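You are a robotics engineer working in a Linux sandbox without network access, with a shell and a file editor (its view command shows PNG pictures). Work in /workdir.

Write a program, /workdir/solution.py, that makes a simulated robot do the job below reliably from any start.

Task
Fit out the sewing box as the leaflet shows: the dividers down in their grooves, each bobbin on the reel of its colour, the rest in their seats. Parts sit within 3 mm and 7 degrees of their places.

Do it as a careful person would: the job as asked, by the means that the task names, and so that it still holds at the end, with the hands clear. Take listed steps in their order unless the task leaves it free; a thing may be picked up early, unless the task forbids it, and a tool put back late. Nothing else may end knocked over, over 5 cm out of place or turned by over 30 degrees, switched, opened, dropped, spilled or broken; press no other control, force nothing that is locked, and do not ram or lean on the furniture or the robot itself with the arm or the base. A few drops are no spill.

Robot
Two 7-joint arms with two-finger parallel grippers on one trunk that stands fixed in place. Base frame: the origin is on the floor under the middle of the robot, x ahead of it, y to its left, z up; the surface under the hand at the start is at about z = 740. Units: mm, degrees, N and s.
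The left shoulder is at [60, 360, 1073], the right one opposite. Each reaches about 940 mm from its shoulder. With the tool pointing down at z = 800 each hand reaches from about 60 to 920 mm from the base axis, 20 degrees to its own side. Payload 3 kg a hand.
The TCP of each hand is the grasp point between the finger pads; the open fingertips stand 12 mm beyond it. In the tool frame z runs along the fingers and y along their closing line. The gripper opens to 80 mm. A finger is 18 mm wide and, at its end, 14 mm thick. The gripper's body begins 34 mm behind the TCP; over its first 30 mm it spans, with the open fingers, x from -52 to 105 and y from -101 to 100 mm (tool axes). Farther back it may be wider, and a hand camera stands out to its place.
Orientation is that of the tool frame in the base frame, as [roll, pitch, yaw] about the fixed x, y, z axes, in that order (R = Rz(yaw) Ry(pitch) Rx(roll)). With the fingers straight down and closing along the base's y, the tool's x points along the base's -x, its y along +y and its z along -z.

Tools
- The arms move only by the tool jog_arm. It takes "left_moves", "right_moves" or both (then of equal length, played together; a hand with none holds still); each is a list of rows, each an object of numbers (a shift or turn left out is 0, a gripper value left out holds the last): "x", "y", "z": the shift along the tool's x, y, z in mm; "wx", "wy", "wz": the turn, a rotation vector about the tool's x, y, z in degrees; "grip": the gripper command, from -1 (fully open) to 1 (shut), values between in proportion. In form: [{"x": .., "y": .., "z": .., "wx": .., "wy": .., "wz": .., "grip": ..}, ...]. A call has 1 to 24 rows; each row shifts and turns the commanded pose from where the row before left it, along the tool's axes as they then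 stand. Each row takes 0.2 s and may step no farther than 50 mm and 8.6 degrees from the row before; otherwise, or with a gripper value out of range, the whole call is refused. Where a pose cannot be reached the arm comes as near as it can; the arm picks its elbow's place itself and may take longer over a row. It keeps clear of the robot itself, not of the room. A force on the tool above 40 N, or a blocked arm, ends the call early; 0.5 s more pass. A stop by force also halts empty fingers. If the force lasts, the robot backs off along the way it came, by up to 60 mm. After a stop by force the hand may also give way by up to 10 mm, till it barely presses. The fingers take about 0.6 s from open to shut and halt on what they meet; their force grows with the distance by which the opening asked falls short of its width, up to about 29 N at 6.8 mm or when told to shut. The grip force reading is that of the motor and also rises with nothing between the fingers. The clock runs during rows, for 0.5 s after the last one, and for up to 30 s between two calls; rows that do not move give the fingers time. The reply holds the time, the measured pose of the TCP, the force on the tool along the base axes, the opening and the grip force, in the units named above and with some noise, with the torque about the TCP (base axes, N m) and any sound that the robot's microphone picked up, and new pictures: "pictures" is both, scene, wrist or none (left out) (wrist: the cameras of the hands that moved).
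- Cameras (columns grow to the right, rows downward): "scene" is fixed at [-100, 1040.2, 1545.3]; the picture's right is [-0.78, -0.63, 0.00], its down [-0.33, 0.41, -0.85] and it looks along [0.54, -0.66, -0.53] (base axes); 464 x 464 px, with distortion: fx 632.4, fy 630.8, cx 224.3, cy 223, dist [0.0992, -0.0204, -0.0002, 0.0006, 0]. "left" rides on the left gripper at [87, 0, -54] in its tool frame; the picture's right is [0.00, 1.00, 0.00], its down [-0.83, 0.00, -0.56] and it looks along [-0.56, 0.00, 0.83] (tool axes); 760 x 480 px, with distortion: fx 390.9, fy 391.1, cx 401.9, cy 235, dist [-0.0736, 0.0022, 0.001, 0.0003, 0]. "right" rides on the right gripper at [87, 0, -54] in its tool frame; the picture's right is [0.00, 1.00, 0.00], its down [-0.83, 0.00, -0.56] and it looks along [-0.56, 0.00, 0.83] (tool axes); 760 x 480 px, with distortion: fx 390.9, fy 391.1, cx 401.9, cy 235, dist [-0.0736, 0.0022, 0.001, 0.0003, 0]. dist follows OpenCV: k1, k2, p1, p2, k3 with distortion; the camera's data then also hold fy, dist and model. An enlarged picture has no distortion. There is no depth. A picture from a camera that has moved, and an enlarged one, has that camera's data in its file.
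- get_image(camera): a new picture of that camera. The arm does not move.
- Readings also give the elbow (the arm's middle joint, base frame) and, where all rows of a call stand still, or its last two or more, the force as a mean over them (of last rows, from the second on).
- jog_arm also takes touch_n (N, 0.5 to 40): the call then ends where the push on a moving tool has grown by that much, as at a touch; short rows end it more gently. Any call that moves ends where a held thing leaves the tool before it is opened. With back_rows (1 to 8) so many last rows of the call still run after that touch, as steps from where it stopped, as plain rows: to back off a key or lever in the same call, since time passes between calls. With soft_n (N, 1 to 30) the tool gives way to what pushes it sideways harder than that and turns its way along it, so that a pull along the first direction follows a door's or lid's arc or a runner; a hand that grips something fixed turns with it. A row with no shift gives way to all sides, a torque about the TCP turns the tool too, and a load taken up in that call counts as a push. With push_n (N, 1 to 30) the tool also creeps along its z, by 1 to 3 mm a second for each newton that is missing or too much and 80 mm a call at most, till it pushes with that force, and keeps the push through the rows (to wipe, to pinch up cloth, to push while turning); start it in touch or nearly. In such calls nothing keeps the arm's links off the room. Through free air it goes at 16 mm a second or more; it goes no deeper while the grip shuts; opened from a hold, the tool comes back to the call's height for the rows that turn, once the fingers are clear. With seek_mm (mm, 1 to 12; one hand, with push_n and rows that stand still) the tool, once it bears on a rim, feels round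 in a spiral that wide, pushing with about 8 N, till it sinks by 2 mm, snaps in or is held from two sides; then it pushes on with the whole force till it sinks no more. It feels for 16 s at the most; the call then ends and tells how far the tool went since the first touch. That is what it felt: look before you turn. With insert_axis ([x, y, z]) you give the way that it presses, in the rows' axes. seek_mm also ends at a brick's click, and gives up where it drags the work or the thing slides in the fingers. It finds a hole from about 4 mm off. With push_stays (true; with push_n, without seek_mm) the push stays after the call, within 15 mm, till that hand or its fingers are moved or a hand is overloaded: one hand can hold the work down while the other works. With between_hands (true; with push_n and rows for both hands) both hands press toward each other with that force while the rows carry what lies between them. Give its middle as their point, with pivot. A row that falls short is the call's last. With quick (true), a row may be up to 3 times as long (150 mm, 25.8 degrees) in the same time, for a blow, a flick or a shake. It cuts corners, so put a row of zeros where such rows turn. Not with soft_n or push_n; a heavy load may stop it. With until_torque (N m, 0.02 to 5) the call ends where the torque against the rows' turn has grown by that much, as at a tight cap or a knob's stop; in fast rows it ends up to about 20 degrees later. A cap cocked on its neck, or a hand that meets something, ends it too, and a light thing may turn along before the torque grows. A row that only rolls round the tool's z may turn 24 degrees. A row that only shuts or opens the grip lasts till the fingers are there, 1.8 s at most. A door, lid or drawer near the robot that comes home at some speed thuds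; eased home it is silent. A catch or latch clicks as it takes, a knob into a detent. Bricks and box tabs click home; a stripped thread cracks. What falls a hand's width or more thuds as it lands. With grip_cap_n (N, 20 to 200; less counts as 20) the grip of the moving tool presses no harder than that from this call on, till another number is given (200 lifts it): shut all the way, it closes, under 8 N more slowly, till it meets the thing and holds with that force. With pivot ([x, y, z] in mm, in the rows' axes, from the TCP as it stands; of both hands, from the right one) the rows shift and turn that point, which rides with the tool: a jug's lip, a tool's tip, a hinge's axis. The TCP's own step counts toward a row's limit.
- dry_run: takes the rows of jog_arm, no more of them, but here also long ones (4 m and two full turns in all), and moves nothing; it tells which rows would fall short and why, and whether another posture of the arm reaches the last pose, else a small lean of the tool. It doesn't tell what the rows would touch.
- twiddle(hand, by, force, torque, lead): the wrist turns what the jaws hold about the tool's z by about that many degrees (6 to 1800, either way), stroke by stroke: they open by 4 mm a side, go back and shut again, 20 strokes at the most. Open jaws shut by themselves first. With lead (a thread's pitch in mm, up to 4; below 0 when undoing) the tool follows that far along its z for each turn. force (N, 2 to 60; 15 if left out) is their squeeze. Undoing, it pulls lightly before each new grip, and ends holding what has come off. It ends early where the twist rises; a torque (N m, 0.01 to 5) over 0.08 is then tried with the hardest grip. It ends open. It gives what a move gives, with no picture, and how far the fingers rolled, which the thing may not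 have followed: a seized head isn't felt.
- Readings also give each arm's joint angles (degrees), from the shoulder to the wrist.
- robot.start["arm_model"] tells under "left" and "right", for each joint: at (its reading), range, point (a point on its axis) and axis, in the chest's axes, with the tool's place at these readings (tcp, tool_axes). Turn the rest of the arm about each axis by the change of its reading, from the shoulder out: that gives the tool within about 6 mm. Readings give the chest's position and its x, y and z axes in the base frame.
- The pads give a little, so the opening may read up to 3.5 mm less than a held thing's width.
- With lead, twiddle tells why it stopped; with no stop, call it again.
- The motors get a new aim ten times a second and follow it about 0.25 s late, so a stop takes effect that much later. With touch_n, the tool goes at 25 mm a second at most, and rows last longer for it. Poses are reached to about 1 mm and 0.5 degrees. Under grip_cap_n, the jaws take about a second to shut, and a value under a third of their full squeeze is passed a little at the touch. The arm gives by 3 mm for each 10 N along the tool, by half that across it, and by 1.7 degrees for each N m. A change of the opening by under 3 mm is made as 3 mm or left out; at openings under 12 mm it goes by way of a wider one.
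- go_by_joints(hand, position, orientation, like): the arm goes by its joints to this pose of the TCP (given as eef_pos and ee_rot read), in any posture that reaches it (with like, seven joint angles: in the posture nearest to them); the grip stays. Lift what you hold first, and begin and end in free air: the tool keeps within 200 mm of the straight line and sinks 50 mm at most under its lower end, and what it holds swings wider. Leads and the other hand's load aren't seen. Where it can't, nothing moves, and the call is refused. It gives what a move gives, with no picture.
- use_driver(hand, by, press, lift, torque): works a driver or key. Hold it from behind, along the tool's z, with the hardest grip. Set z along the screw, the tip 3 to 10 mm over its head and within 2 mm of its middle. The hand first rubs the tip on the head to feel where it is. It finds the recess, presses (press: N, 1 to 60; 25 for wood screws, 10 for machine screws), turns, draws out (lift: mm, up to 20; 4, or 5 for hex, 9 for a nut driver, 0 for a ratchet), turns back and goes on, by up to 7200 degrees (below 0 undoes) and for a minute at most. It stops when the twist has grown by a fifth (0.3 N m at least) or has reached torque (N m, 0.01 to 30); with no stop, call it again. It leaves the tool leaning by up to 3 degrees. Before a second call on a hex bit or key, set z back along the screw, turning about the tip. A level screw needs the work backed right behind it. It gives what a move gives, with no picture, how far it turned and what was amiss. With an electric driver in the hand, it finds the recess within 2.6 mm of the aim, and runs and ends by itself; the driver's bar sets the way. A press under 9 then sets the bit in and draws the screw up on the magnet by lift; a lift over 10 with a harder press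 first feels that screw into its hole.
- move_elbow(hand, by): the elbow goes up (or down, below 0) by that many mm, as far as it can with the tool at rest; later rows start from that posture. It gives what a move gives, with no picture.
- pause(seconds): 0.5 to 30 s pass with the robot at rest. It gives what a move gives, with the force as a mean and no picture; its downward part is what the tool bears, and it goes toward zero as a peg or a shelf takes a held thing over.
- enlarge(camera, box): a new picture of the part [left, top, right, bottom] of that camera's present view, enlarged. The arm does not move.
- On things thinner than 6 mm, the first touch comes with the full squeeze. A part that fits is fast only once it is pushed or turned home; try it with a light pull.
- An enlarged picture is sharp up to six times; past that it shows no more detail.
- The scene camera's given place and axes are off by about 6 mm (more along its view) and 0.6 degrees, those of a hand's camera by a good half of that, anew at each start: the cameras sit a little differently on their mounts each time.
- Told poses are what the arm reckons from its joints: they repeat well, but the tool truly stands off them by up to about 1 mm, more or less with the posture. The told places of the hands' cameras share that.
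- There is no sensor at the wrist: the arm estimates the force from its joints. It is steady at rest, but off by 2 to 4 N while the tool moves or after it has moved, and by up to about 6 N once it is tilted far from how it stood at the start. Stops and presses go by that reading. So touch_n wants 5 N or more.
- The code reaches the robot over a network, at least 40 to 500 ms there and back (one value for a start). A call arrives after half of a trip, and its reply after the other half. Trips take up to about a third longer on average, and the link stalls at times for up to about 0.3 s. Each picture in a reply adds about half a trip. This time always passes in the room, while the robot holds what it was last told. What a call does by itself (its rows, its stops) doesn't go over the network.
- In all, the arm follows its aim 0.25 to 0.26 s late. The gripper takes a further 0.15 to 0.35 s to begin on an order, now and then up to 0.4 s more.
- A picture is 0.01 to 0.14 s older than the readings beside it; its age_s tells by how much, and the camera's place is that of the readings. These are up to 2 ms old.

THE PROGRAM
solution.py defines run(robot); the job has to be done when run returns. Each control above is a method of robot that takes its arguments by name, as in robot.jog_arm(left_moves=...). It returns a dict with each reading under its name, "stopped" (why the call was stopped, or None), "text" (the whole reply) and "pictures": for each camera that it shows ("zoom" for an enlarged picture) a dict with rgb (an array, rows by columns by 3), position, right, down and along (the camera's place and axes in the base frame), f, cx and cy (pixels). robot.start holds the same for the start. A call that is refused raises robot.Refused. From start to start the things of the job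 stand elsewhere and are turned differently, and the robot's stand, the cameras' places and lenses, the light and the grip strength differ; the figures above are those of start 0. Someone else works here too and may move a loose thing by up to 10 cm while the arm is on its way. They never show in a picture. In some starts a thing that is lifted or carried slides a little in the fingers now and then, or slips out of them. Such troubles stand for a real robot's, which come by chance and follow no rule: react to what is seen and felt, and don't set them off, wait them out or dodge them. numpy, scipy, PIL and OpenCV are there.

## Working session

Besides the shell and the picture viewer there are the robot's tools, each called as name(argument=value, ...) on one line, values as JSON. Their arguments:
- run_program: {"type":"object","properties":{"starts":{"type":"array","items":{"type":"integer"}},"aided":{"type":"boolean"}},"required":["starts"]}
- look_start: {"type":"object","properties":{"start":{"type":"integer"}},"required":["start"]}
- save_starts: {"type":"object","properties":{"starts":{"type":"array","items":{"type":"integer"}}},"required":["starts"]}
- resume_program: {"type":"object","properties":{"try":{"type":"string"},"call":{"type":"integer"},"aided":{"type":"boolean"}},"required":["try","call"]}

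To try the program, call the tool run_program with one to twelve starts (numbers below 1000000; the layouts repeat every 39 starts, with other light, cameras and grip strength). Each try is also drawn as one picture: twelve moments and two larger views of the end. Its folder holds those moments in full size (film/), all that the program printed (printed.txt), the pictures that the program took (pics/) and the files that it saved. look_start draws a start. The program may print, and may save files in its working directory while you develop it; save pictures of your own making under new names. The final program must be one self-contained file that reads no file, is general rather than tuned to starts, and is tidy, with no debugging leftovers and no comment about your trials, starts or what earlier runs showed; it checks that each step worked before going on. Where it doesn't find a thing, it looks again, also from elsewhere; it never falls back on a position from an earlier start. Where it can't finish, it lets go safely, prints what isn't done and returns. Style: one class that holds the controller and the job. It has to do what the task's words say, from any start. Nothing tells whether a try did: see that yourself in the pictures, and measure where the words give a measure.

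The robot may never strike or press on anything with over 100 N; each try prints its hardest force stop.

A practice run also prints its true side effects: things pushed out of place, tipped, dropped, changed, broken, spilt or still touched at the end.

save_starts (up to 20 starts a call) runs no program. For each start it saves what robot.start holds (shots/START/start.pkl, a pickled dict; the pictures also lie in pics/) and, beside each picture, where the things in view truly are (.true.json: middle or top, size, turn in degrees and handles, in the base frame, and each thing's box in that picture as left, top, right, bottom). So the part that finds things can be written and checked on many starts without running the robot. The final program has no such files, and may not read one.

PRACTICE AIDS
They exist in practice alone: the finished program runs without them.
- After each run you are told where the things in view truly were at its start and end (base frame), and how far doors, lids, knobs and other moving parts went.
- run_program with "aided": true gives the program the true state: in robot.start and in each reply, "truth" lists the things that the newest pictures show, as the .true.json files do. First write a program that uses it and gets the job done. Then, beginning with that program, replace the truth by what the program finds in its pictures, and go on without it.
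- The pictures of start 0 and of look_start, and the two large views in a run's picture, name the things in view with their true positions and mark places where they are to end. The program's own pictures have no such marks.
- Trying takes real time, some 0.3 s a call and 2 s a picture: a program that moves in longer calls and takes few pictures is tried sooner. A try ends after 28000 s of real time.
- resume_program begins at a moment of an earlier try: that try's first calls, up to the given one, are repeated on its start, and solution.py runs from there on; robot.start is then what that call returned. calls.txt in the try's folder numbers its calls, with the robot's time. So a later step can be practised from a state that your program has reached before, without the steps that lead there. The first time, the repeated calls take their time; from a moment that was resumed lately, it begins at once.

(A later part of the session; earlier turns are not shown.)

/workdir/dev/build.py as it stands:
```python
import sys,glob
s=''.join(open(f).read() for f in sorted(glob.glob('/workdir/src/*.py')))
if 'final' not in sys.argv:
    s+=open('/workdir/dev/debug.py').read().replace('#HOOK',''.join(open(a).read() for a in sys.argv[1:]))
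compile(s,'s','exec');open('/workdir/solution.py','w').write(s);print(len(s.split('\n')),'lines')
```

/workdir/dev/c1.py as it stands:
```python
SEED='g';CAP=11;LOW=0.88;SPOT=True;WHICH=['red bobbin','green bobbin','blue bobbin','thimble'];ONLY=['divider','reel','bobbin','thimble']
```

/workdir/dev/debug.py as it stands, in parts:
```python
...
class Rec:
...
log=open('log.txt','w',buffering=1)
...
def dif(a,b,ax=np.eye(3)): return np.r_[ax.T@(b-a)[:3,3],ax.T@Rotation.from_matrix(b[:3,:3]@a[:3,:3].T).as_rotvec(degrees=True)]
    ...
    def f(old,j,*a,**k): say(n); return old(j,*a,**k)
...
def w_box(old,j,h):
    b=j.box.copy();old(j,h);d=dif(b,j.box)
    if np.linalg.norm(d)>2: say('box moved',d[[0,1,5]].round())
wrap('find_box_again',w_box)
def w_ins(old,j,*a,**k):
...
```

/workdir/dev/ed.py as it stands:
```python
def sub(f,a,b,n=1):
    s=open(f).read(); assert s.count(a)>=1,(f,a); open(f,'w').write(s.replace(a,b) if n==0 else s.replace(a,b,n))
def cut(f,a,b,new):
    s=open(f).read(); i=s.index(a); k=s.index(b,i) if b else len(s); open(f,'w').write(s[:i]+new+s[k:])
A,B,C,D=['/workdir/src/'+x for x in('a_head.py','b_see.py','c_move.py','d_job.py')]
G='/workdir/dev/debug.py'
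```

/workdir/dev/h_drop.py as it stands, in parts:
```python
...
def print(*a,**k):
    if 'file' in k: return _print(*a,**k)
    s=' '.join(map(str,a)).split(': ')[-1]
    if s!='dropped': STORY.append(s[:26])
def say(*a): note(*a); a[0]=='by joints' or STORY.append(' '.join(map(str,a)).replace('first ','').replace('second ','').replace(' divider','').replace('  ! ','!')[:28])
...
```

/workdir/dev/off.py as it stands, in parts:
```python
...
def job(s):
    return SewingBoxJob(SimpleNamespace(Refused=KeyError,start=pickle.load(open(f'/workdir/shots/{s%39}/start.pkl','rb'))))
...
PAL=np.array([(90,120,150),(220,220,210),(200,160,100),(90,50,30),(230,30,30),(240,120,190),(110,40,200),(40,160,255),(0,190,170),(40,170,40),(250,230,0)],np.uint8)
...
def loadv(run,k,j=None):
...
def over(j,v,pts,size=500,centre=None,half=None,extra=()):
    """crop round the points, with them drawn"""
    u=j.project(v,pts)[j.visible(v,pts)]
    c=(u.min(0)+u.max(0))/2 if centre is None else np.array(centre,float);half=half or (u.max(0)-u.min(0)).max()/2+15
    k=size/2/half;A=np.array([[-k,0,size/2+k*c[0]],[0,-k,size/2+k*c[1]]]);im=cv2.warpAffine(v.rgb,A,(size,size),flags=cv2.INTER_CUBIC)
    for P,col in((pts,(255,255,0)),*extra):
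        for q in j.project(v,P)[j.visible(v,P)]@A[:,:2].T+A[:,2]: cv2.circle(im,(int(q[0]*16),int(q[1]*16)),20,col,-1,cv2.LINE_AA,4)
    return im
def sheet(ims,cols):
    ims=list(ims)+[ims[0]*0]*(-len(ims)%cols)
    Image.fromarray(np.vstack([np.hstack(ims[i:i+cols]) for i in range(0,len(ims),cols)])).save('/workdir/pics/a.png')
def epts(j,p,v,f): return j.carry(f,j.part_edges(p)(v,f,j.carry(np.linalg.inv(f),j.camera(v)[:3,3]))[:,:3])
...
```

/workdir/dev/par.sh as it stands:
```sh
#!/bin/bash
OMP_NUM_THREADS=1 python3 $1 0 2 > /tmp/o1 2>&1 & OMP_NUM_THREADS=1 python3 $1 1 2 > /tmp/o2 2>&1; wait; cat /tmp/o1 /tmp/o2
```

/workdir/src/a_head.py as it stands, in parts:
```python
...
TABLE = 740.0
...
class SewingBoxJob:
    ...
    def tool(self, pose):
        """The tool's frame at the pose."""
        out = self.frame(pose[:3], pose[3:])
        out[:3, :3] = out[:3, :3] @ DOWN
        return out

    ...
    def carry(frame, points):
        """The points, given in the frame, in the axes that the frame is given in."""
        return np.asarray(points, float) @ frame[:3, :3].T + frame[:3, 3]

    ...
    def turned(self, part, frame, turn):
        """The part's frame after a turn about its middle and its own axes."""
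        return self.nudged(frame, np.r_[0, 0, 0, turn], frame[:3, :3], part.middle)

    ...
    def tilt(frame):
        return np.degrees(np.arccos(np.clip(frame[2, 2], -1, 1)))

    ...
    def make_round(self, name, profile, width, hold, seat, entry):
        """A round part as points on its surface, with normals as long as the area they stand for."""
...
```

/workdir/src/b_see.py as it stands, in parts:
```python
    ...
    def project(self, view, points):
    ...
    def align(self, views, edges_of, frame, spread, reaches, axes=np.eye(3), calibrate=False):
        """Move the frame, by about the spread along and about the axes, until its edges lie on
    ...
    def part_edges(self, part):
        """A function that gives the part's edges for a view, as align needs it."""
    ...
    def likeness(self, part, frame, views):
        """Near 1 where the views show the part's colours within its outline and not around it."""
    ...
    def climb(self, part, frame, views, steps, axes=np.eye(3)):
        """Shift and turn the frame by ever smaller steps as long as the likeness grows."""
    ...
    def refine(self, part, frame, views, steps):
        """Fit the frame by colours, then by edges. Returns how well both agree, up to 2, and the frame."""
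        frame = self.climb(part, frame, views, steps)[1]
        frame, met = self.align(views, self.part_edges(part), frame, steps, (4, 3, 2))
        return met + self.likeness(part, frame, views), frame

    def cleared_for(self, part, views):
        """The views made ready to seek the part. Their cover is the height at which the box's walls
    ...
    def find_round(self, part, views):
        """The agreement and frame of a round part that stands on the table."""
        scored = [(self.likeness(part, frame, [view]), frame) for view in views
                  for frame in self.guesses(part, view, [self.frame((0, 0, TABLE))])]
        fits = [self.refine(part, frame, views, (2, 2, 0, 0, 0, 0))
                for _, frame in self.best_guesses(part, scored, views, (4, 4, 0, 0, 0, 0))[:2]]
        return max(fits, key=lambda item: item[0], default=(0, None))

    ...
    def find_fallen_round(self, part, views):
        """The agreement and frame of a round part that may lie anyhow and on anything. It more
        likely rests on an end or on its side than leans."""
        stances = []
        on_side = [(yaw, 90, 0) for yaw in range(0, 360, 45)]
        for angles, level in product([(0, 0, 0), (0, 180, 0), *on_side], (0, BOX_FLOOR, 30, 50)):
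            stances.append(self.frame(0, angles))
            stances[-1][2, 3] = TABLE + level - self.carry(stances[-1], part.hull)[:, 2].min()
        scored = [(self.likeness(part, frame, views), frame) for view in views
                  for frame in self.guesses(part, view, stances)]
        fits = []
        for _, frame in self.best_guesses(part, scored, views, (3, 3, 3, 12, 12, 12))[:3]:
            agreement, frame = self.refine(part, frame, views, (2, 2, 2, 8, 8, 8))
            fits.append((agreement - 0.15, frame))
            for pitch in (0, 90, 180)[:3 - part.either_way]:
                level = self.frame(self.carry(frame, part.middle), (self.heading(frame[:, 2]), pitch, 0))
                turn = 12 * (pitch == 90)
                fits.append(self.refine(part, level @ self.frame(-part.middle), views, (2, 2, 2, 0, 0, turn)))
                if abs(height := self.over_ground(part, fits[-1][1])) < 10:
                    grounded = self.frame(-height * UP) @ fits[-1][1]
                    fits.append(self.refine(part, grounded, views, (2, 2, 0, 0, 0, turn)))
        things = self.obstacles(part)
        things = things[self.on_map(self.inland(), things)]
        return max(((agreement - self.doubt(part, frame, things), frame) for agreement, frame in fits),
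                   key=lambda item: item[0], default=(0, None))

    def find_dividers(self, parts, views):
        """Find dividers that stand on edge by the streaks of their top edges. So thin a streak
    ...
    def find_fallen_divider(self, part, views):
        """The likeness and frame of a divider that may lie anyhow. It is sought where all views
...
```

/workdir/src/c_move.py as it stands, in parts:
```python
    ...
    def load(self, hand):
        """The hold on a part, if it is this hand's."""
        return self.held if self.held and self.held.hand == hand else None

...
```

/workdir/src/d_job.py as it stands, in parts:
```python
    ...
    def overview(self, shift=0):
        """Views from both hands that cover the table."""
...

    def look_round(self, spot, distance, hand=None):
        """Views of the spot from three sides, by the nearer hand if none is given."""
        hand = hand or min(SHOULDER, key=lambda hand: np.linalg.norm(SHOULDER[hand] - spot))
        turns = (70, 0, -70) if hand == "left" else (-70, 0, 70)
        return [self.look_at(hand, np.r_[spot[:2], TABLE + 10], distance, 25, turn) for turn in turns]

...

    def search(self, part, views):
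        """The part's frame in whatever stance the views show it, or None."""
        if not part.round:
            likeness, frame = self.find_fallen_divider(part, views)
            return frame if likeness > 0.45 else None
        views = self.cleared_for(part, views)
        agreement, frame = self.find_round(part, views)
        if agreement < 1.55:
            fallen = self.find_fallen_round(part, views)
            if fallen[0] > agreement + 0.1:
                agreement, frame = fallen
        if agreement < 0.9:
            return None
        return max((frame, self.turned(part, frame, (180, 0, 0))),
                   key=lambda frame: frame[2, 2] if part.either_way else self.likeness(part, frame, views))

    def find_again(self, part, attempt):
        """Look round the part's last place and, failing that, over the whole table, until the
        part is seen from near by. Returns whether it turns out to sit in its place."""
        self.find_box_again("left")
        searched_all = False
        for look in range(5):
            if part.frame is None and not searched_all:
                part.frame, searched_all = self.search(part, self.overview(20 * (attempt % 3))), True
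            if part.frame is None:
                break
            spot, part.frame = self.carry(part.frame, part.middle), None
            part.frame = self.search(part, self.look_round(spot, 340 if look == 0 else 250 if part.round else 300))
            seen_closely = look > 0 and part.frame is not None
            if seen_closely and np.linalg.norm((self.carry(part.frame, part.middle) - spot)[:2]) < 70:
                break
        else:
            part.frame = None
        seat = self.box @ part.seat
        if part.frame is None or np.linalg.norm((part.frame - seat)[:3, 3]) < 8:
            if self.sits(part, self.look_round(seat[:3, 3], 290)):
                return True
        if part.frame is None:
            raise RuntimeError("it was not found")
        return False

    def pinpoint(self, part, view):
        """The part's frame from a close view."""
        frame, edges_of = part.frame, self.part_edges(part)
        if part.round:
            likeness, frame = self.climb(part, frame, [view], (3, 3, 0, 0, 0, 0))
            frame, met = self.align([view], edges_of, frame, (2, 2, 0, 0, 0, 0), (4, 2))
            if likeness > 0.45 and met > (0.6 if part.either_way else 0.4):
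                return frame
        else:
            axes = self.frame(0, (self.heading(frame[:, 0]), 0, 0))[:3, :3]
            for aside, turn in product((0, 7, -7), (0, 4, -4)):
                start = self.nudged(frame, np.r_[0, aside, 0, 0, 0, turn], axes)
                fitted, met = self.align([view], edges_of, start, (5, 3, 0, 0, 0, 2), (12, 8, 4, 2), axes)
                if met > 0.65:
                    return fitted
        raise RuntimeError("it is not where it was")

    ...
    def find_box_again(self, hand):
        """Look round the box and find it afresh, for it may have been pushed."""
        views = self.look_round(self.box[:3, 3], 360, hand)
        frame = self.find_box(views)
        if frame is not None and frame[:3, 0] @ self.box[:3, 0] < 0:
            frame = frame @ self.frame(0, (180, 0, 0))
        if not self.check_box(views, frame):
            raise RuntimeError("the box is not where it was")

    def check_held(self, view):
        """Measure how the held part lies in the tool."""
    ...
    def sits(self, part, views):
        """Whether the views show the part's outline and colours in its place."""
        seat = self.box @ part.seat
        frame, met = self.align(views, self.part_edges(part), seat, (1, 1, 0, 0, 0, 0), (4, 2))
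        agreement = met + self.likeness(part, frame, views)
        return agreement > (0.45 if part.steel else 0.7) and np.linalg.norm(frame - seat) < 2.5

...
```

```bash
cd /workdir; PYTHONPATH=dev python3 - <<'EOF'
from ed import *
sub(D,'''        seat = self.box @ part.seat
        frame, met = self.align(views, self.part_edges(part), seat, (1, 1, 0, 0, 0, 0), (4, 2))
        agreement = met + self.likeness(part, frame, views)
        return agreement > (0.45 if part.steel else 0.7) and np.linalg.norm(frame - seat) < 2.5
''','''        seat, views = self.box @ part.seat, self.cleared_for(part, views) if part.steel else views
        frame, met = self.align(views, self.part_edges(part), seat, (1, 1, 0, 0, 0, 0), (4, 2))
        return met + self.likeness(part, frame, views) > 0.7 and np.linalg.norm(frame - seat) < 2.5
''')
EOF
cd dev; sed -n 545,600p ../runs/035_start33/log.txt | grep -v align | cut -c1-90 | head -30; ls ../runs/035_start33/v*.pkl | tail -45 | xargs -n1 basename | tr '\n' ' '; sed -n 776,900p ../runs/042_start22/log.txt | grep -v "align\|^#" | head;  sed -n 1153,1300p ../runs/042_start29/log.txt | grep -v "align\|^#" | head
```

```text
#285 t845.7 r n2  p[661.8, -140.7, 804.4] r[-179.8, -0.1, -168.8] F[-0.2, 1.3, 1.5] T[-0.3
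#286 t846.7 r n2  p[661.7, -141.1, 842.6] r[-179.9, -0.1, -168.8] F[-0.1, 1.0, 0.2] T[-0.3
#287 t848.8 r n8  p[471.7, 38.7, 841.9] r[179.9, -0.2, -136.0] F[0.7, -1.2, 1.3] T[0.14, 0
    DROP thimble 0.9
#288 t850.0 r n3  p[401.5, 106.0, 842.0] r[-179.7, 0.1, -124.0] F[0.8, -0.5, 0.1] T[0.0, 0
#289 t850.9 r n1  p[401.1, 106.3, 842.1] r[-179.8, 0.1, -124.0] F[0.5, -0.8, 0.4] T[0.05, 
#290 t852.2 r n4  p[400.7, 105.6, 912.3] r[-179.8, 0.1, -124.0] F[-1.3, -0.7, 0.2] T[0.0, 
#291 t857.2 r n22  p[400.4, -420.6, 1048.8] r[-180.0, 0.0, -179.9] F[0.5, -0.3, 2.9] T[-0.
#292 t862.2 l n19  p[410.5, 76.6, 1013.8] r[180.0, -8.8, -139.6] F[1.1, 1.7, -0.3] T[-0.29
#293 t865.9 l n15  p[399.0, 164.5, 1013.8] r[-179.9, -9.0, 150.6] F[-0.2, 1.0, 0.2] T[-0.2
#294 t869.5 l n15  p[478.0, 206.0, 1013.6] r[-180.0, -8.8, 80.6] F[-0.3, 1.1, -0.6] T[-0.2
#295 t876.5 l n22  p[344.5, 65.9, 995.2] r[179.8, -8.8, -146.9] F[0.6, 0.9, -0.3] T[-0.18,
#296 t880.1 l n15  p[344.2, 144.8, 995.4] r[179.8, -8.9, 143.3] F[2.1, -0.5, 0.4] T[0.03, 
#297 t883.8 l n15  p[418.7, 173.4, 995.4] r[179.7, -8.8, 73.7] F[0.2, -0.6, -0.6] T[-0.11,
#298 t894.1 l n23  p[461.0, 53.0, 913.7] r[179.7, -9.0, -144.2] F[0.5, 0.0, 0.3] T[-0.08, 
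#299 t897.8 l n15  p[458.0, 88.8, 913.8] r[180.0, -8.7, 146.2] F[-0.1, 0.0, 0.2] T[-0.08, 
#300 t901.5 l n15  p[490.4, 102.6, 914.1] r[-179.8, -9.1, 75.7] F[0.3, 0.1, -1.4] T[-0.18,
#301 t911.4 l n20  p[399.6, 520.3, 1050.7] r[179.8, 0.2, -180.0] F[-0.3, -0.8, -2.1] T[-0.
#302 t916.4 r n20  p[245.2, -13.8, 904.1] r[179.7, -9.5, 168.7] F[-1.1, 0.0, 2.8] T[0.01, 
#303 t920.0 r n15  p[259.4, -38.8, 904.0] r[-179.9, -9.3, -121.6] F[-1.5, 0.5, 1.5] T[-0.2
#304 t923.7 r n15  p[287.9, -33.9, 904.4] r[179.8, -9.2, -51.5] F[-1.9, -0.9, 0.4] T[-0.3,
v341.pkl v343.pkl v344.pkl v345.pkl v346.pkl v347.pkl v348.pkl v349.pkl v350.pkl v351.pkl v352.pkl v353.pkl v354.pkl v355.pkl v357.pkl v358.pkl v359.pkl v360.pkl v362.pkl v363.pkl v364.pkl v365.pkl v366.pkl v367.pkl v368.pkl v369.pkl v370.pkl v371.pkl v373.pkl v374.pkl v375.pkl v376.pkl v378.pkl v380.pkl v381.pkl v382.pkl v384.pkl v386.pkl v387.pkl v388.pkl v390.pkl v392.pkl v393.pkl v394.pkl v396.pkl     DROP thimble 1
    found thimble [546.  33. 763.] tilt 0
      take thimble left [541.88  37.67 773.97 -49.49   0.     0.  ] 32.7
    set_down
    found thimble [420.  60. 752.] tilt 0
      take thimble left [420.54  59.6  759.   -39.46  -0.     0.  ] 33.0
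      fit [ 0.41  0.04 -0.42 -0.01 -0.29 -0.  ]
      insert 0.6 from [-0.4   0.09 19.03  0.36 -0.05 94.73] to [ 0.4   0.18  0.63  0.36 -0.05 94.63]
      sits thimble True 1 leave | 0.97 0.38 0.34
    end 1448.6 cpu 233
    DROP thimble 1
    found thimble [614.  44. 763.] tilt 0
      take thimble left [ 614.48   44.03  778.82 -195.24    0.      0.  ] 25.8
    set_down
    found thimble [580. -40. 752.] tilt 0
      take thimble right [579.65 -40.29 759.    34.74  -0.     0.  ] 33.0
      fit [-0.28  0.   -0.46  0.   -0.24 -0.  ]
      insert -0.1 from [  0.53   0.13  18.66   0.29   0.33 105.39] to [ -0.65   0.55  -0.14   0.16   0.1  105.29]
      sits thimble True 1 leave | 0.92 0.0 0.92
    end 2036.3 cpu 317
```

```bash
cd /workdir/dev; cat > t56.py <<'EOF'
from off import *
import os
run=sys.argv[1];name=sys.argv[2];ims=[]
for a in sys.argv[3:]:
    ks=[int(a)+i for i in range(3)]
    j,v=loadv(run,ks[0]);vs=[v]+[loadv(run,k,j)[1] for k in ks[1:]];p=j.P[name]
    c=j.cleared_for(p,vs);r=j.find_round(p,c);f=j.find_fallen_round(p,c)
    for tag,(ag,fr) in(('stand',r),('fallen',f)):
        if fr is not None: print(a,tag,round(ag,2),'like',round(j.likeness(p,fr,c),2),j.carry(np.linalg.inv(j.box),j.carry(fr,p.middle)),round(j.tilt(fr)))
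    spot=j.carry(j.box,eval(os.environ['AT'])) if os.environ.get('AT') else j.carry(f[1],p.middle)
    h=int(os.environ.get('H',45))
    for v,cv in zip(vs,c):
        u=j.project(v,spot[None])[0];e=epts(j,p,v,f[1]) if f[1] is not None else spot[None]
        ims.append(over(j,v,spot[None],270,centre=u,half=h));w=SimpleNamespace(**{**vars(v),'rgb':PAL[cv.labels]});ims.append(over(j,w,e,270,centre=u,half=h))
sheet(ims,6)
EOF
H=130 AT="(60,-30,20)" python3 t56.py 035_start33 thimble 292 295 298
```

```text
292 stand 0.68 like 0.15 [152.8  224.87  11.6 ] 0
292 fallen 1.17 like 0.66 [ 9.09 59.06 20.66] 90
295 stand 0.53 like 0.05 [178.93 244.77  11.6 ] 0
295 fallen 1.25 like 0.7 [ 8.44 61.62 21.65] 90
298 fallen 1.07 like 0.68 [ 8.89 59.66 22.4 ] 90
```

View /workdir/pics/a.png

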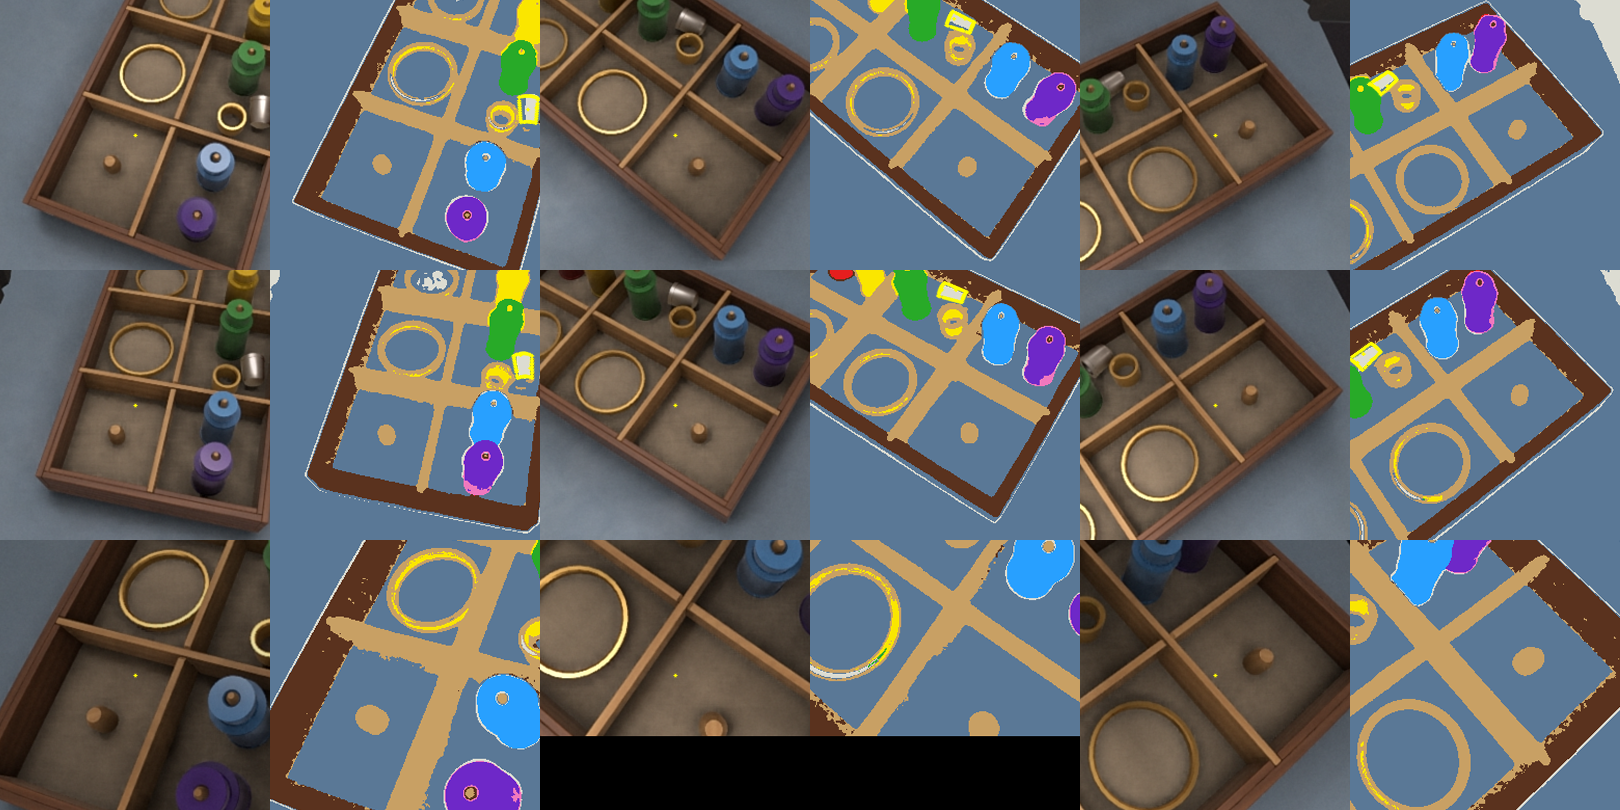

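```bash
cd /workdir; PYTHONPATH=dev python3 - <<'EOF'
from ed import *
sub(D,'''    def look_round(self, spot, distance, hand=None):''','''    def look_round(self, spot, distance, hand=None, slant=25):''')
sub(D,'''distance, 25, turn) for turn in turns]''','''distance, slant, turn) for turn in turns]''')
cut(D,'    def find_again(self','    def pinpoint(self','''    def close_in(self, part, spot, slant):
        """Look round the spot, and then from near by round where the part shows, until it is
        found where it was expected. Returns its frame, or None."""
        for look in range(4):
            distance = 340 if look == 0 else 250 if part.round else 300
            frame = self.search(part, self.look_round(spot, distance, slant=slant if look else 25))
            if frame is None:
                break
            expected, spot = spot, self.carry(frame, part.middle)
            if look and np.linalg.norm((spot - expected)[:2]) < 70:
                return frame
        return None

    def find_again(self, part, attempt):
        """Seek the part at its last place and, failing that, all over the box and the table; the
        views change from one attempt to the next. Returns whether it turns out to sit in its place."""
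        views, slant = self.find_box_again("left"), (25, 12, 35)[attempt % 3]
        last, seat = part.frame, self.box @ part.seat
        frame = None if last is None else self.close_in(part, self.carry(last, part.middle), slant)
        if frame is None:
            views += self.look_round(self.box[:3, 3], 290, slant=12)
            frame = self.search(part, views + self.overview(20 * (attempt % 3)))
            frame = None if frame is None else self.close_in(part, self.carry(frame, part.middle), slant)
        if frame is None or np.linalg.norm((frame - seat)[:3, 3]) < 8:
            if self.sits(part, self.look_round(seat[:3, 3], 290)):
                return True
        if frame is None:
            raise RuntimeError("it was not found")
        part.frame = frame
        return False

''')
sub(D,'''        """Look round the box and find it afresh, for it may have been pushed."""''','''        """Look round the box and find it afresh, for it may have been pushed. Returns the views."""''')
sub(D,'''            raise RuntimeError("the box is not where it was")
''','''            raise RuntimeError("the box is not where it was")
        return views
''')
sub(D,'''            likeness, frame = self.climb(part, frame, [view], (3, 3, 0, 0, 0, 0))
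            frame, met = self.align([view], edges_of, frame, (2, 2, 0, 0, 0, 0), (4, 2))
''','''            views = self.cleared_for(part, [view])
            likeness, frame = self.climb(part, frame, views, (3, 3, 0, 0, 0, 0))
            frame, met = self.align(views, edges_of, frame, (2, 2, 0, 0, 0, 0), (4, 2))
''')
sub(G,'''    b=j.box.copy();old(j,h);d=dif(b,j.box)
    if np.linalg.norm(d)>2: say('box moved',d[[0,1,5]].round())
''','''    b=j.box.copy();o=old(j,h);d=dif(b,j.box)
    if np.linalg.norm(d)>2: say('box moved',d[[0,1,5]].round())
    return o
''')
EOF
grep -n "part.frame = None\|\.frame is None\|\.frame is not None" src/*.py
```

```text
src/b_see.py:409:        others = [other for other in self.parts if other.frame is not None and other is not part]
src/b_see.py:506:            if not other.round and other is not part and other.frame is not None:
src/b_see.py:594:                if not part.round and part.frame is not None]
src/c_move.py:169:                   if part.frame is not None and part is not without]
src/d_job.py:37:        if any(part.frame is None for part in self.parts):
src/d_job.py:40:            part.known = part.frame is not None
```

```bash
cd /workdir; PYTHONPATH=dev python3 - <<'EOF'
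from ed import *
sub(D,'''        """Look round the box and find it afresh, for it may have been pushed. Returns the views."""''','''        """Look round the box and find it afresh, for it may have been pushed."""''')
sub(D,'''            raise RuntimeError("the box is not where it was")
        return views
''','''            raise RuntimeError("the box is not where it was")
''')
sub(D,'''        views, slant = self.find_box_again("left"), (25, 12, 35)[attempt % 3]
        last, seat = part.frame, self.box @ part.seat
''','''        self.find_box_again("left")
        last, seat, slant = part.frame, self.box @ part.seat, (25, 12, 35)[attempt % 3]
''')
sub(D,'''            views += self.look_round(self.box[:3, 3], 290, slant=12)
            frame = self.search(part, views + self.overview(20 * (attempt % 3)))
''','''            views = self.look_round(self.box[:3, 3], 290, slant=12) + self.overview(20 * (attempt % 3))
            frame = self.search(part, views)
''')
EOF
cd dev; cat > t57.py <<'EOF'
from off import *
import os
a,n=int(sys.argv[1]),int(sys.argv[2]);cnt=0;worst=[]
for d in sorted(glob.glob('/workdir/runs/03[78]_*')+glob.glob('/workdir/runs/04[1-9]_*'))[a::n]:
    if not os.path.exists(d+'/log.txt'): continue
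    run=d.split('/')[-1];prev=''
    for l in open(d+'/log.txt'):
        if '=====' in l: name=' '.join(l.split()[1:-1])
        if 'align pinpoint' in l and prev.startswith('#') and 'divider' not in name:
            k=int(prev.split()[0][1:]);j,v=loadv(run,k);p=j.P[name];o=[]
            for vs in([v],j.cleared_for(p,[v])):
                like,f=j.climb(p,p.frame,vs,(3,3,0,0,0,0));f,met=j.align(vs,j.part_edges(p),f,(2,2,0,0,0,0),(4,2))
                o.append((like,met,f,like>0.45 and met>(0.6 if p.either_way else 0.4)))
            e=np.linalg.norm(o[0][2]-o[1][2]);cnt+=1
            if o[0][3]!=o[1][3] or o[1][3] and (e>0.3 or o[1][0]<o[0][0]-0.05 or o[1][1]<o[0][1]-0.05): print(run,k,name,np.round([o[0][0],o[0][1],o[1][0],o[1][1],e],2),o[0][3],o[1][3],flush=True)
        prev=l
print(cnt)
EOF
time ./par.sh t57.py
```

```text
041_start3 277 purple bobbin [0.63 0.42 0.79 0.85 0.78] False True
232
042_start11 479 thimble [0.43 1.   0.85 1.   0.01] False True
266
real	0m36.678s
user	1m4.371s
sys	0m2.229s
```

```bash
cd /workdir/dev; cat > t58.py <<'EOF'
from off import *
import os
a,n=int(sys.argv[1]),int(sys.argv[2])
for d in sorted(glob.glob('/workdir/runs/03[78]_*')+glob.glob('/workdir/runs/04[1-9]_*'))[a::n]:
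    if not os.path.exists(d+'/log.txt'): continue
    run=d.split('/')[-1];ks=sorted(int(f[-7:-4]) for f in glob.glob(d+'/v*.pkl'))
    s0=min(int(f[-7:-4]) for f in glob.glob(d+'/s[0-9]*.pkl'));k1=[k for k in ks if k>s0][0]
    j,_=loadv(run,k1);j.held=None;st=pickle.load(open(f'{d}/s{s0:03d}.pkl','rb'))[0];j.box=st['box']
    vs=[loadv(run,k,j)[1] for k in ks[:8]]
    for p in j.parts: p.frame=None;p.done=False
    t=time.time();j.find_dividers([p for p in j.parts if not p.round],vs);out=[];low=[]
    for p in sorted(j.parts,key=lambda p:-p.middle[2]):
        if p.round:
            c=j.cleared_for(p,vs);ag,f=j.find_round(p,c);p.frame=f if ag>0.9 else None;low.append((round(ag,2),p.name))
            old=st['parts'][p.name][0]
            if p.frame is None or old is None or np.linalg.norm(old-p.frame)>1.5: out.append((p.name,round(ag,2),None if p.frame is None or old is None else round(np.linalg.norm(old-p.frame),1)))
    print(run,round(time.time()-t),'s',min(low),out,flush=True)
EOF
time ./par.sh t58.py
```

```text
037_start122 14 s (np.float64(1.52), 'pincushion') []
037_start216 12 s (np.float64(1.48), 'pincushion') []
037_start296 13 s (np.float64(1.43), 'pincushion') []
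037_start376 13 s (np.float64(1.45), 'pincushion') []
037_start456 16 s (np.float64(1.47), 'blue bobbin') []
037_start543 13 s (np.float64(1.36), 'pincushion') []
038_start1027 13 s (np.float64(1.41), 'pincushion') []
038_start624 15 s (np.float64(1.4), 'pincushion') []
038_start704 12 s (np.float64(1.52), 'tape measure') []
038_start784 13 s (np.float64(1.45), 'pincushion') []
038_start865 11 s (np.float64(1.42), 'pincushion') []
038_start946 13 s (np.float64(1.45), 'pincushion') []
041_start3 13 s (np.float64(1.49), 'pincushion') []
042_start1 14 s (np.float64(1.37), 'pincushion') []
042_start22 13 s (np.float64(1.5), 'pincushion') []
042_start36 14 s (np.float64(1.42), 'pincushion') []
037_start168 13 s (np.float64(1.6), 'tape measure') []
037_start256 12 s (np.float64(1.55), 'pincushion') []
037_start336 12 s (np.float64(1.43), 'pincushion') []
037_start416 12 s (np.float64(1.32), 'pincushion') []
037_start496 13 s (np.float64(1.42), 'pincushion') []
037_start583 12 s (np.float64(1.32), 'pincushion') []
038_start1067 13 s (np.float64(1.57), 'pincushion') []
038_start664 12 s (np.float64(1.51), 'pincushion') []
038_start744 13 s (np.float64(1.35), 'yellow bobbin') []
038_start825 12 s (np.float64(1.25), 'tape measure') []
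038_start906 13 s (np.float64(1.44), 'pincushion') []
038_start986 14 s (np.float64(1.45), 'pincushion') []
041_start36 14 s (np.float64(1.48), 'pincushion') []
042_start11 14 s (np.float64(1.18), 'needle tube') []
042_start29 13 s (np.float64(1.45), 'pincushion') []
042_start6 12 s (np.float64(1.29), 'tape measure') []
real	3m36.275s
user	7m2.084s
sys	0m1.371s
```

```bash
cd /workdir; PYTHONPATH=dev python3 - <<'EOF'
from ed import *
cut(D,'    def search(self','    def close_in(self','''    def search(self, part, views):
        """The part's frame in whatever stance the views show it, or None. What looks alike
        either way up counts as upright."""
        if not part.round:
            likeness, frame = self.find_fallen_divider(part, views)
            return frame if likeness > 0.45 else None
        views = self.cleared_for(part, views)
        agreement, frame = self.find_round(part, views)
        if agreement < 1.55:
            fallen = self.find_fallen_round(part, views)
            if fallen[0] > agreement + 0.1:
                agreement, frame = fallen
        if agreement < 0.9:
            return None
        bias = 1 if part.either_way else 0.008
        return max((frame, self.turned(part, frame, (180, 0, 0))),
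                   key=lambda frame: self.likeness(part, frame, views) + bias * frame[2, 2])

''')
EOF
cd dev; cat > t59.py <<'EOF'
from off import *
cases=pickle.load(open('/workdir/dev/set.pkl','rb'))
for i,(run,name,ks,c,tilt) in enumerate(cases):
    if 'tape' not in name: continue
    j,v=loadv(run,ks[0]);vs=[v]+[loadv(run,k,j)[1] for k in ks[1:]];p=j.P[name]
    f=j.search(p,vs)
    if f is None: print(i,None);continue
    cl=j.cleared_for(p,vs);print(i,run,tilt,round(j.tilt(f)),round(j.likeness(p,f,cl)-j.likeness(p,j.turned(p,f,(180,0,0)),cl),3))
EOF
python3 t59.py
```

```text
8 035_start19 180 178 0.045
9 035_start19 180 180 0.046
10 035_start19 90 90 0.009
11 035_start19 90 90 0.013
12 035_start19 0 5 0.023
13 035_start19 0 4 0.018
14 035_start19 90 90 0.012
15 035_start19 90 90 0.006
16 035_start19 0 4 0.014
17 035_start19 0 3 0.013
52 035_start32 0 0 0.017
53 035_start32 0 0 0.019
80 037_start296 0 5 0.017
81 037_start296 0 0 0.004
```

```bash
cd /workdir/dev; cat > t60.py <<'EOF'
from off import *
cases=pickle.load(open('/workdir/dev/set.pkl','rb'));ims=[]
for i in (80,12,13,17):
    run,name,ks,c,tilt=cases[i]
    j,v=loadv(run,ks[0]);vs=[v]+[loadv(run,k,j)[1] for k in ks[1:]];p=j.P[name];cl=j.cleared_for(p,vs)
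    for ag,f in(j.find_round(p,cl),j.find_fallen_round(p,cl)):
        print(i,round(ag,2),round(j.likeness(p,f,cl),2),j.carry(f,p.middle)-c,round(j.tilt(f)))
    f=j.frame(np.r_[c[:2],TABLE])
    for v in vs[:2]: ims.append(over(j,v,epts(j,p,v,f),400))
sheet(ims,4)
EOF
python3 t60.py
```

```text
80 1.33 0.83 [-0.35  0.51  0.  ] 0
80 1.48 0.84 [0.02 0.24 0.07] 5
12 1.34 0.96 [-0.09  0.39  0.  ] 0
12 1.56 0.93 [-0.18 -0.01 -0.75] 175
13 1.42 0.95 [-0.66  0.75  0.  ] 0
13 1.54 0.94 [-0.36  0.36 -0.93] 176
17 1.32 0.95 [0.14 0.81 0.  ] 0
17 1.44 0.94 [-0.19  0.98 -1.07] 177
```

View /workdir/pics/a.png

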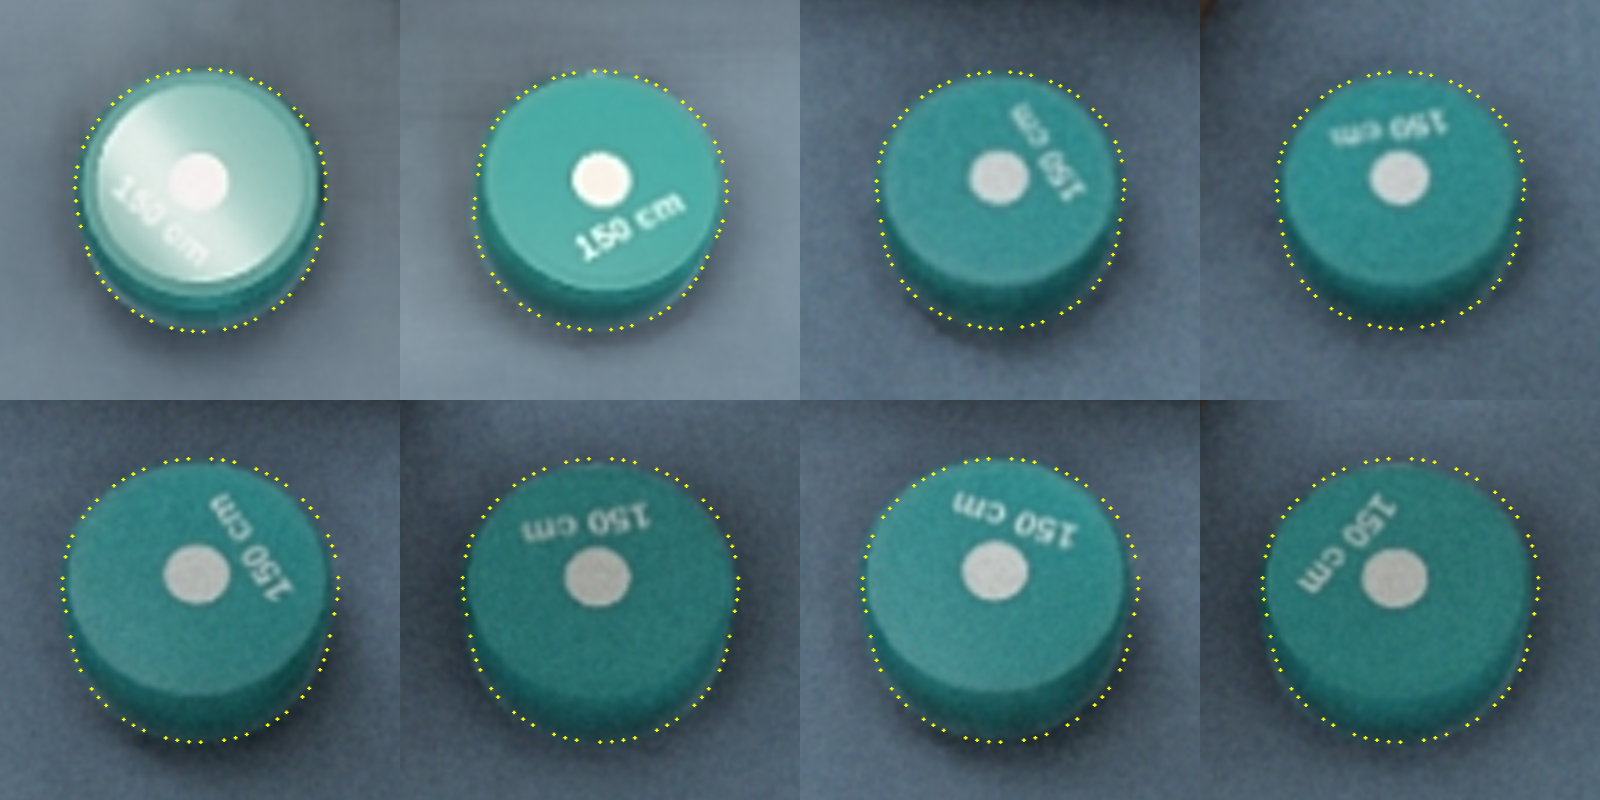

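```bash
cd /workdir/dev; cat > t61.py <<'EOF'
from off import *
import os
cases=pickle.load(open('/workdir/dev/set.pkl','rb'))
profs={'old':((20,0),(22,2),(22,18),(20,20)),'a':((19.5,0),(21.3,2),(21.3,18),(19.5,20)),'b':((19,0),(20.7,2),(21.6,18),(20,20)),'c':((19,0),(20,2),(21.3,18.5),(20,20)),'d':((19,0),(21,2),(21,18.5),(20,20))}
j=job(0);M={n:j.make_round('tape measure',[(*c,'teal') for c in pr]+[(5,20,'teal'),(4.5,20,'pale')],44,22,(-88,-39,12),18) for n,pr in profs.items()}
R={k:{n:[] for n in M} for k in('search','pin','held','sits')}
for i in(80,81,12,13,17,52,53):
    run,name,ks,c,tilt=cases[i];j,v=loadv(run,ks[0]);vs=[v]+[loadv(run,k,j)[1] for k in ks[1:]]
    for n,p in M.items():
        ag,f=j.refine(p,j.frame(np.r_[c[:2],TABLE]),vs,(2,2,0,0,0,0));l=j.likeness(p,f,vs);R['search'][n].append((ag-l,l,np.linalg.norm(f[:2,3]-c[:2])))
for d in sorted(glob.glob('/workdir/runs/03[78]_*')):
    run=d.split('/')[-1];prev='';name=''
    for l in open(d+'/log.txt'):
        if '=====' in l: name=' '.join(l.split()[1:-1])
        if l.startswith('#'): k=int(l.split()[0][1:])
        if 'tape' in name and ('align pinpoint' in l or 'align check_held' in l or 'sits tape measure True 1' in l):
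            j,v=loadv(run,k);t=[t for t in j.read['truth'] if 'tape' in t['name']]
            if not t: continue
            c=np.array(t[0]['centre'])
            for n,p in M.items():
                if 'pinpoint' in l:
                    like,f=j.climb(p,j.frame(np.r_[c[:2],TABLE]),[v],(3,3,0,0,0,0));f,met=j.align([v],j.part_edges(p),f,(2,2,0,0,0,0),(4,2));key='pin'
                elif 'held' in l: f,met=j.align([v],j.part_edges(p),v.tool@j.held.grasp,(1,.5,.5,.3,.5,0),(6,4,2),v.tool[:3,:3]);like=j.likeness(p,f,[v]);key='held'
                else: f,met=j.align([v],j.part_edges(p),j.box@p.seat,(1,1,0,0,0,0),(4,2));like=j.likeness(p,f,[v]);key='sits'
                R[key][n].append((met,like,np.linalg.norm((j.carry(f,p.middle)-c)[:2])))
for k in R:
    for n in M: a=np.array(R[k][n]);print(k,n,len(a),a.mean(0),a[:,:2].min(0),a[:,2].max().round(2))
EOF
python3 t61.py
```

```text
search old 7 [0.55 0.91 0.74] [0.47 0.83] 1.7
search a 7 [0.85 0.92 0.54] [0.79 0.83] 1.0
search b 7 [0.73 0.91 0.71] [0.67 0.83] 1.23
search c 7 [0.66 0.84 0.82] [0.59 0.79] 1.36
search d 7 [0.8  0.9  0.51] [0.69 0.83] 0.97
pin old 27 [0.82 0.95 0.73] [0.6  0.93] 1.56
pin a 27 [0.51 0.84 0.82] [0.25 0.68] 1.93
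pin b 27 [0.55 0.84 1.15] [0.27 0.69] 2.47
pin c 27 [0.43 0.7  1.97] [0.27 0.47] 3.49
pin d 27 [0.5  0.79 1.01] [0.3  0.67] 2.33
held old 26 [0.84 0.81 0.86] [0.3  0.54] 1.63
held a 26 [0.82 0.78 2.29] [0.27 0.47] 3.15
held b 26 [0.67 0.79 2.46] [0.22 0.45] 3.61
held c 26 [0.55 0.76 2.49] [0.23 0.35] 3.68
held d 26 [0.64 0.75 2.37] [0.2  0.43] 3.26
sits old 24 [0.63 0.81 0.76] [0.5  0.57] 1.67
sits a 24 [0.43 0.76 0.95] [0.32 0.55] 2.31
sits b 24 [0.55 0.85 0.65] [0.35 0.56] 2.04
sits c 24 [0.54 0.87 0.54] [0.32 0.62] 1.2
sits d 24 [0.5  0.81 0.82] [0.27 0.56] 2.61
```

```bash
cd /workdir; PYTHONPATH=dev python3 - <<'EOF'
from ed import *
sub(B,'''            fits.append((agreement - 0.15, frame))
''','''            if 8 < self.tilt(frame) % 90 < 82:
                fits.append((agreement - 0.15, frame))
''')
EOF
python3 dev/build.py final; python3 dev/lint.py; awk 'length>115' src/*.py
cd dev; python3 t59.py | cut -d' ' -f1,3,4 | tr '\n' ';'; cd ..
echo "SEED='h';CAP=11;LOW=0.88;SPOT=True;WHICH=['red reel','thimble'];ONLY=['red reel','thimble']" > dev/c1.py; python3 dev/build.py dev/h_drop.py dev/c1.py
```

```text
1752 lines
unused methods set()
unknown self attrs set()
unused globals set()
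box_edges unused {'view', 'frame'} missing set()
8 180 180;9 180 180;10 90 90;11 90 90;12 0 0;13 0 0;14 90 90;15 90 90;16 0 0;17 0 0;52 0 0;53 0 0;80 0 0;81 0 0;1911 lines
```

run_program(starts=[5], aided=true)

```text
start 5: the program ran to its end; ended at 1005 s after 305 calls; force stops 0; side effects: none; picture: runs/043_start5/film.png
truly, at the start (base frame, mm): sewing box middle [504.0, 205.0, 774.0], turned -86.0 degrees; long divider middle [678.0, 480.0, 759.0], turned -13.0 degrees; short divider middle [670.0, 445.0, 759.0], turned -13.0 degrees; short divider middle [662.0, 410.0, 759.0], turned -13.0 degrees; red cotton reel middle [611.0, -71.0, 760.0], turned 34.0 degrees; red bobbin middle [584.0, -217.0, 746.0], turned -93.0 degrees; yellow cotton reel middle [795.0, -36.0, 760.0], turned -155.0 degrees; yellow bobbin middle [784.0, 254.0, 746.0], turned 43.0 degrees; green cotton reel middle [454.0, -9.0, 760.0], turned 54.0 degrees; green bobbin middle [646.0, -9.0, 746.0], turned 40.0 degrees; blue cotton reel middle [546.0, -8.0, 760.0], turned 123.0 degrees; blue bobbin middle [892.0, -96.0, 746.0], turned -158.0 degrees; purple cotton reel middle [819.0, 26.0, 760.0], turned 1.0 degrees; purple bobbin middle [790.0, -185.0, 746.0], turned 119.0 degrees; needle tube middle [704.0, -176.0, 772.0], turned 4.0 degrees; round tape measure middle [868.0, -204.0, 750.0], turned -17.0 degrees
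truly, at the end (base frame, mm): sewing box middle [504.0, 199.0, 774.0], turned -85.0 degrees; long divider middle [504.0, 199.0, 765.0], turned -85.0 degrees; short divider middle [500.0, 244.0, 765.0], turned 5.0 degrees; short divider middle [507.0, 154.0, 765.0], turned 5.0 degrees; red cotton reel middle [534.0, 311.0, 772.0], turned 144.0 degrees; red bobbin middle [534.0, 311.0, 798.0], turned -53.0 degrees; yellow cotton reel middle [538.0, 270.0, 772.0], turned -75.0 degrees; yellow bobbin middle [539.0, 270.0, 798.0], turned 25.0 degrees; green cotton reel middle [542.0, 222.0, 772.0], turned 90.0 degrees; green bobbin middle [543.0, 222.0, 798.0], turned 55.0 degrees; blue cotton reel middle [550.0, 134.0, 772.0], turned 168.0 degrees; blue bobbin middle [550.0, 134.0, 798.0], turned 17.0 degrees; purple cotton reel middle [553.0, 94.0, 772.0], turned 116.0 degrees; purple bobbin middle [553.0, 93.0, 798.0], turned 140.0 degrees; needle tube middle [704.0, -176.0, 772.0], turned 4.0 degrees; round tape measure middle [868.0, -204.0, 750.0], turned -17.0 degrees
#18 red reel ok 87 insert stopped at 2.7 @-208,80,20/0
#105 thimble ok 200 @108,-13,23/0 the fingers did not get ho box moved [ 0. -4.  0.] @120,-13,23/0 drag @111,-33,22/90 sd @130,-135,10/90 sd @133,-138,11/0
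```

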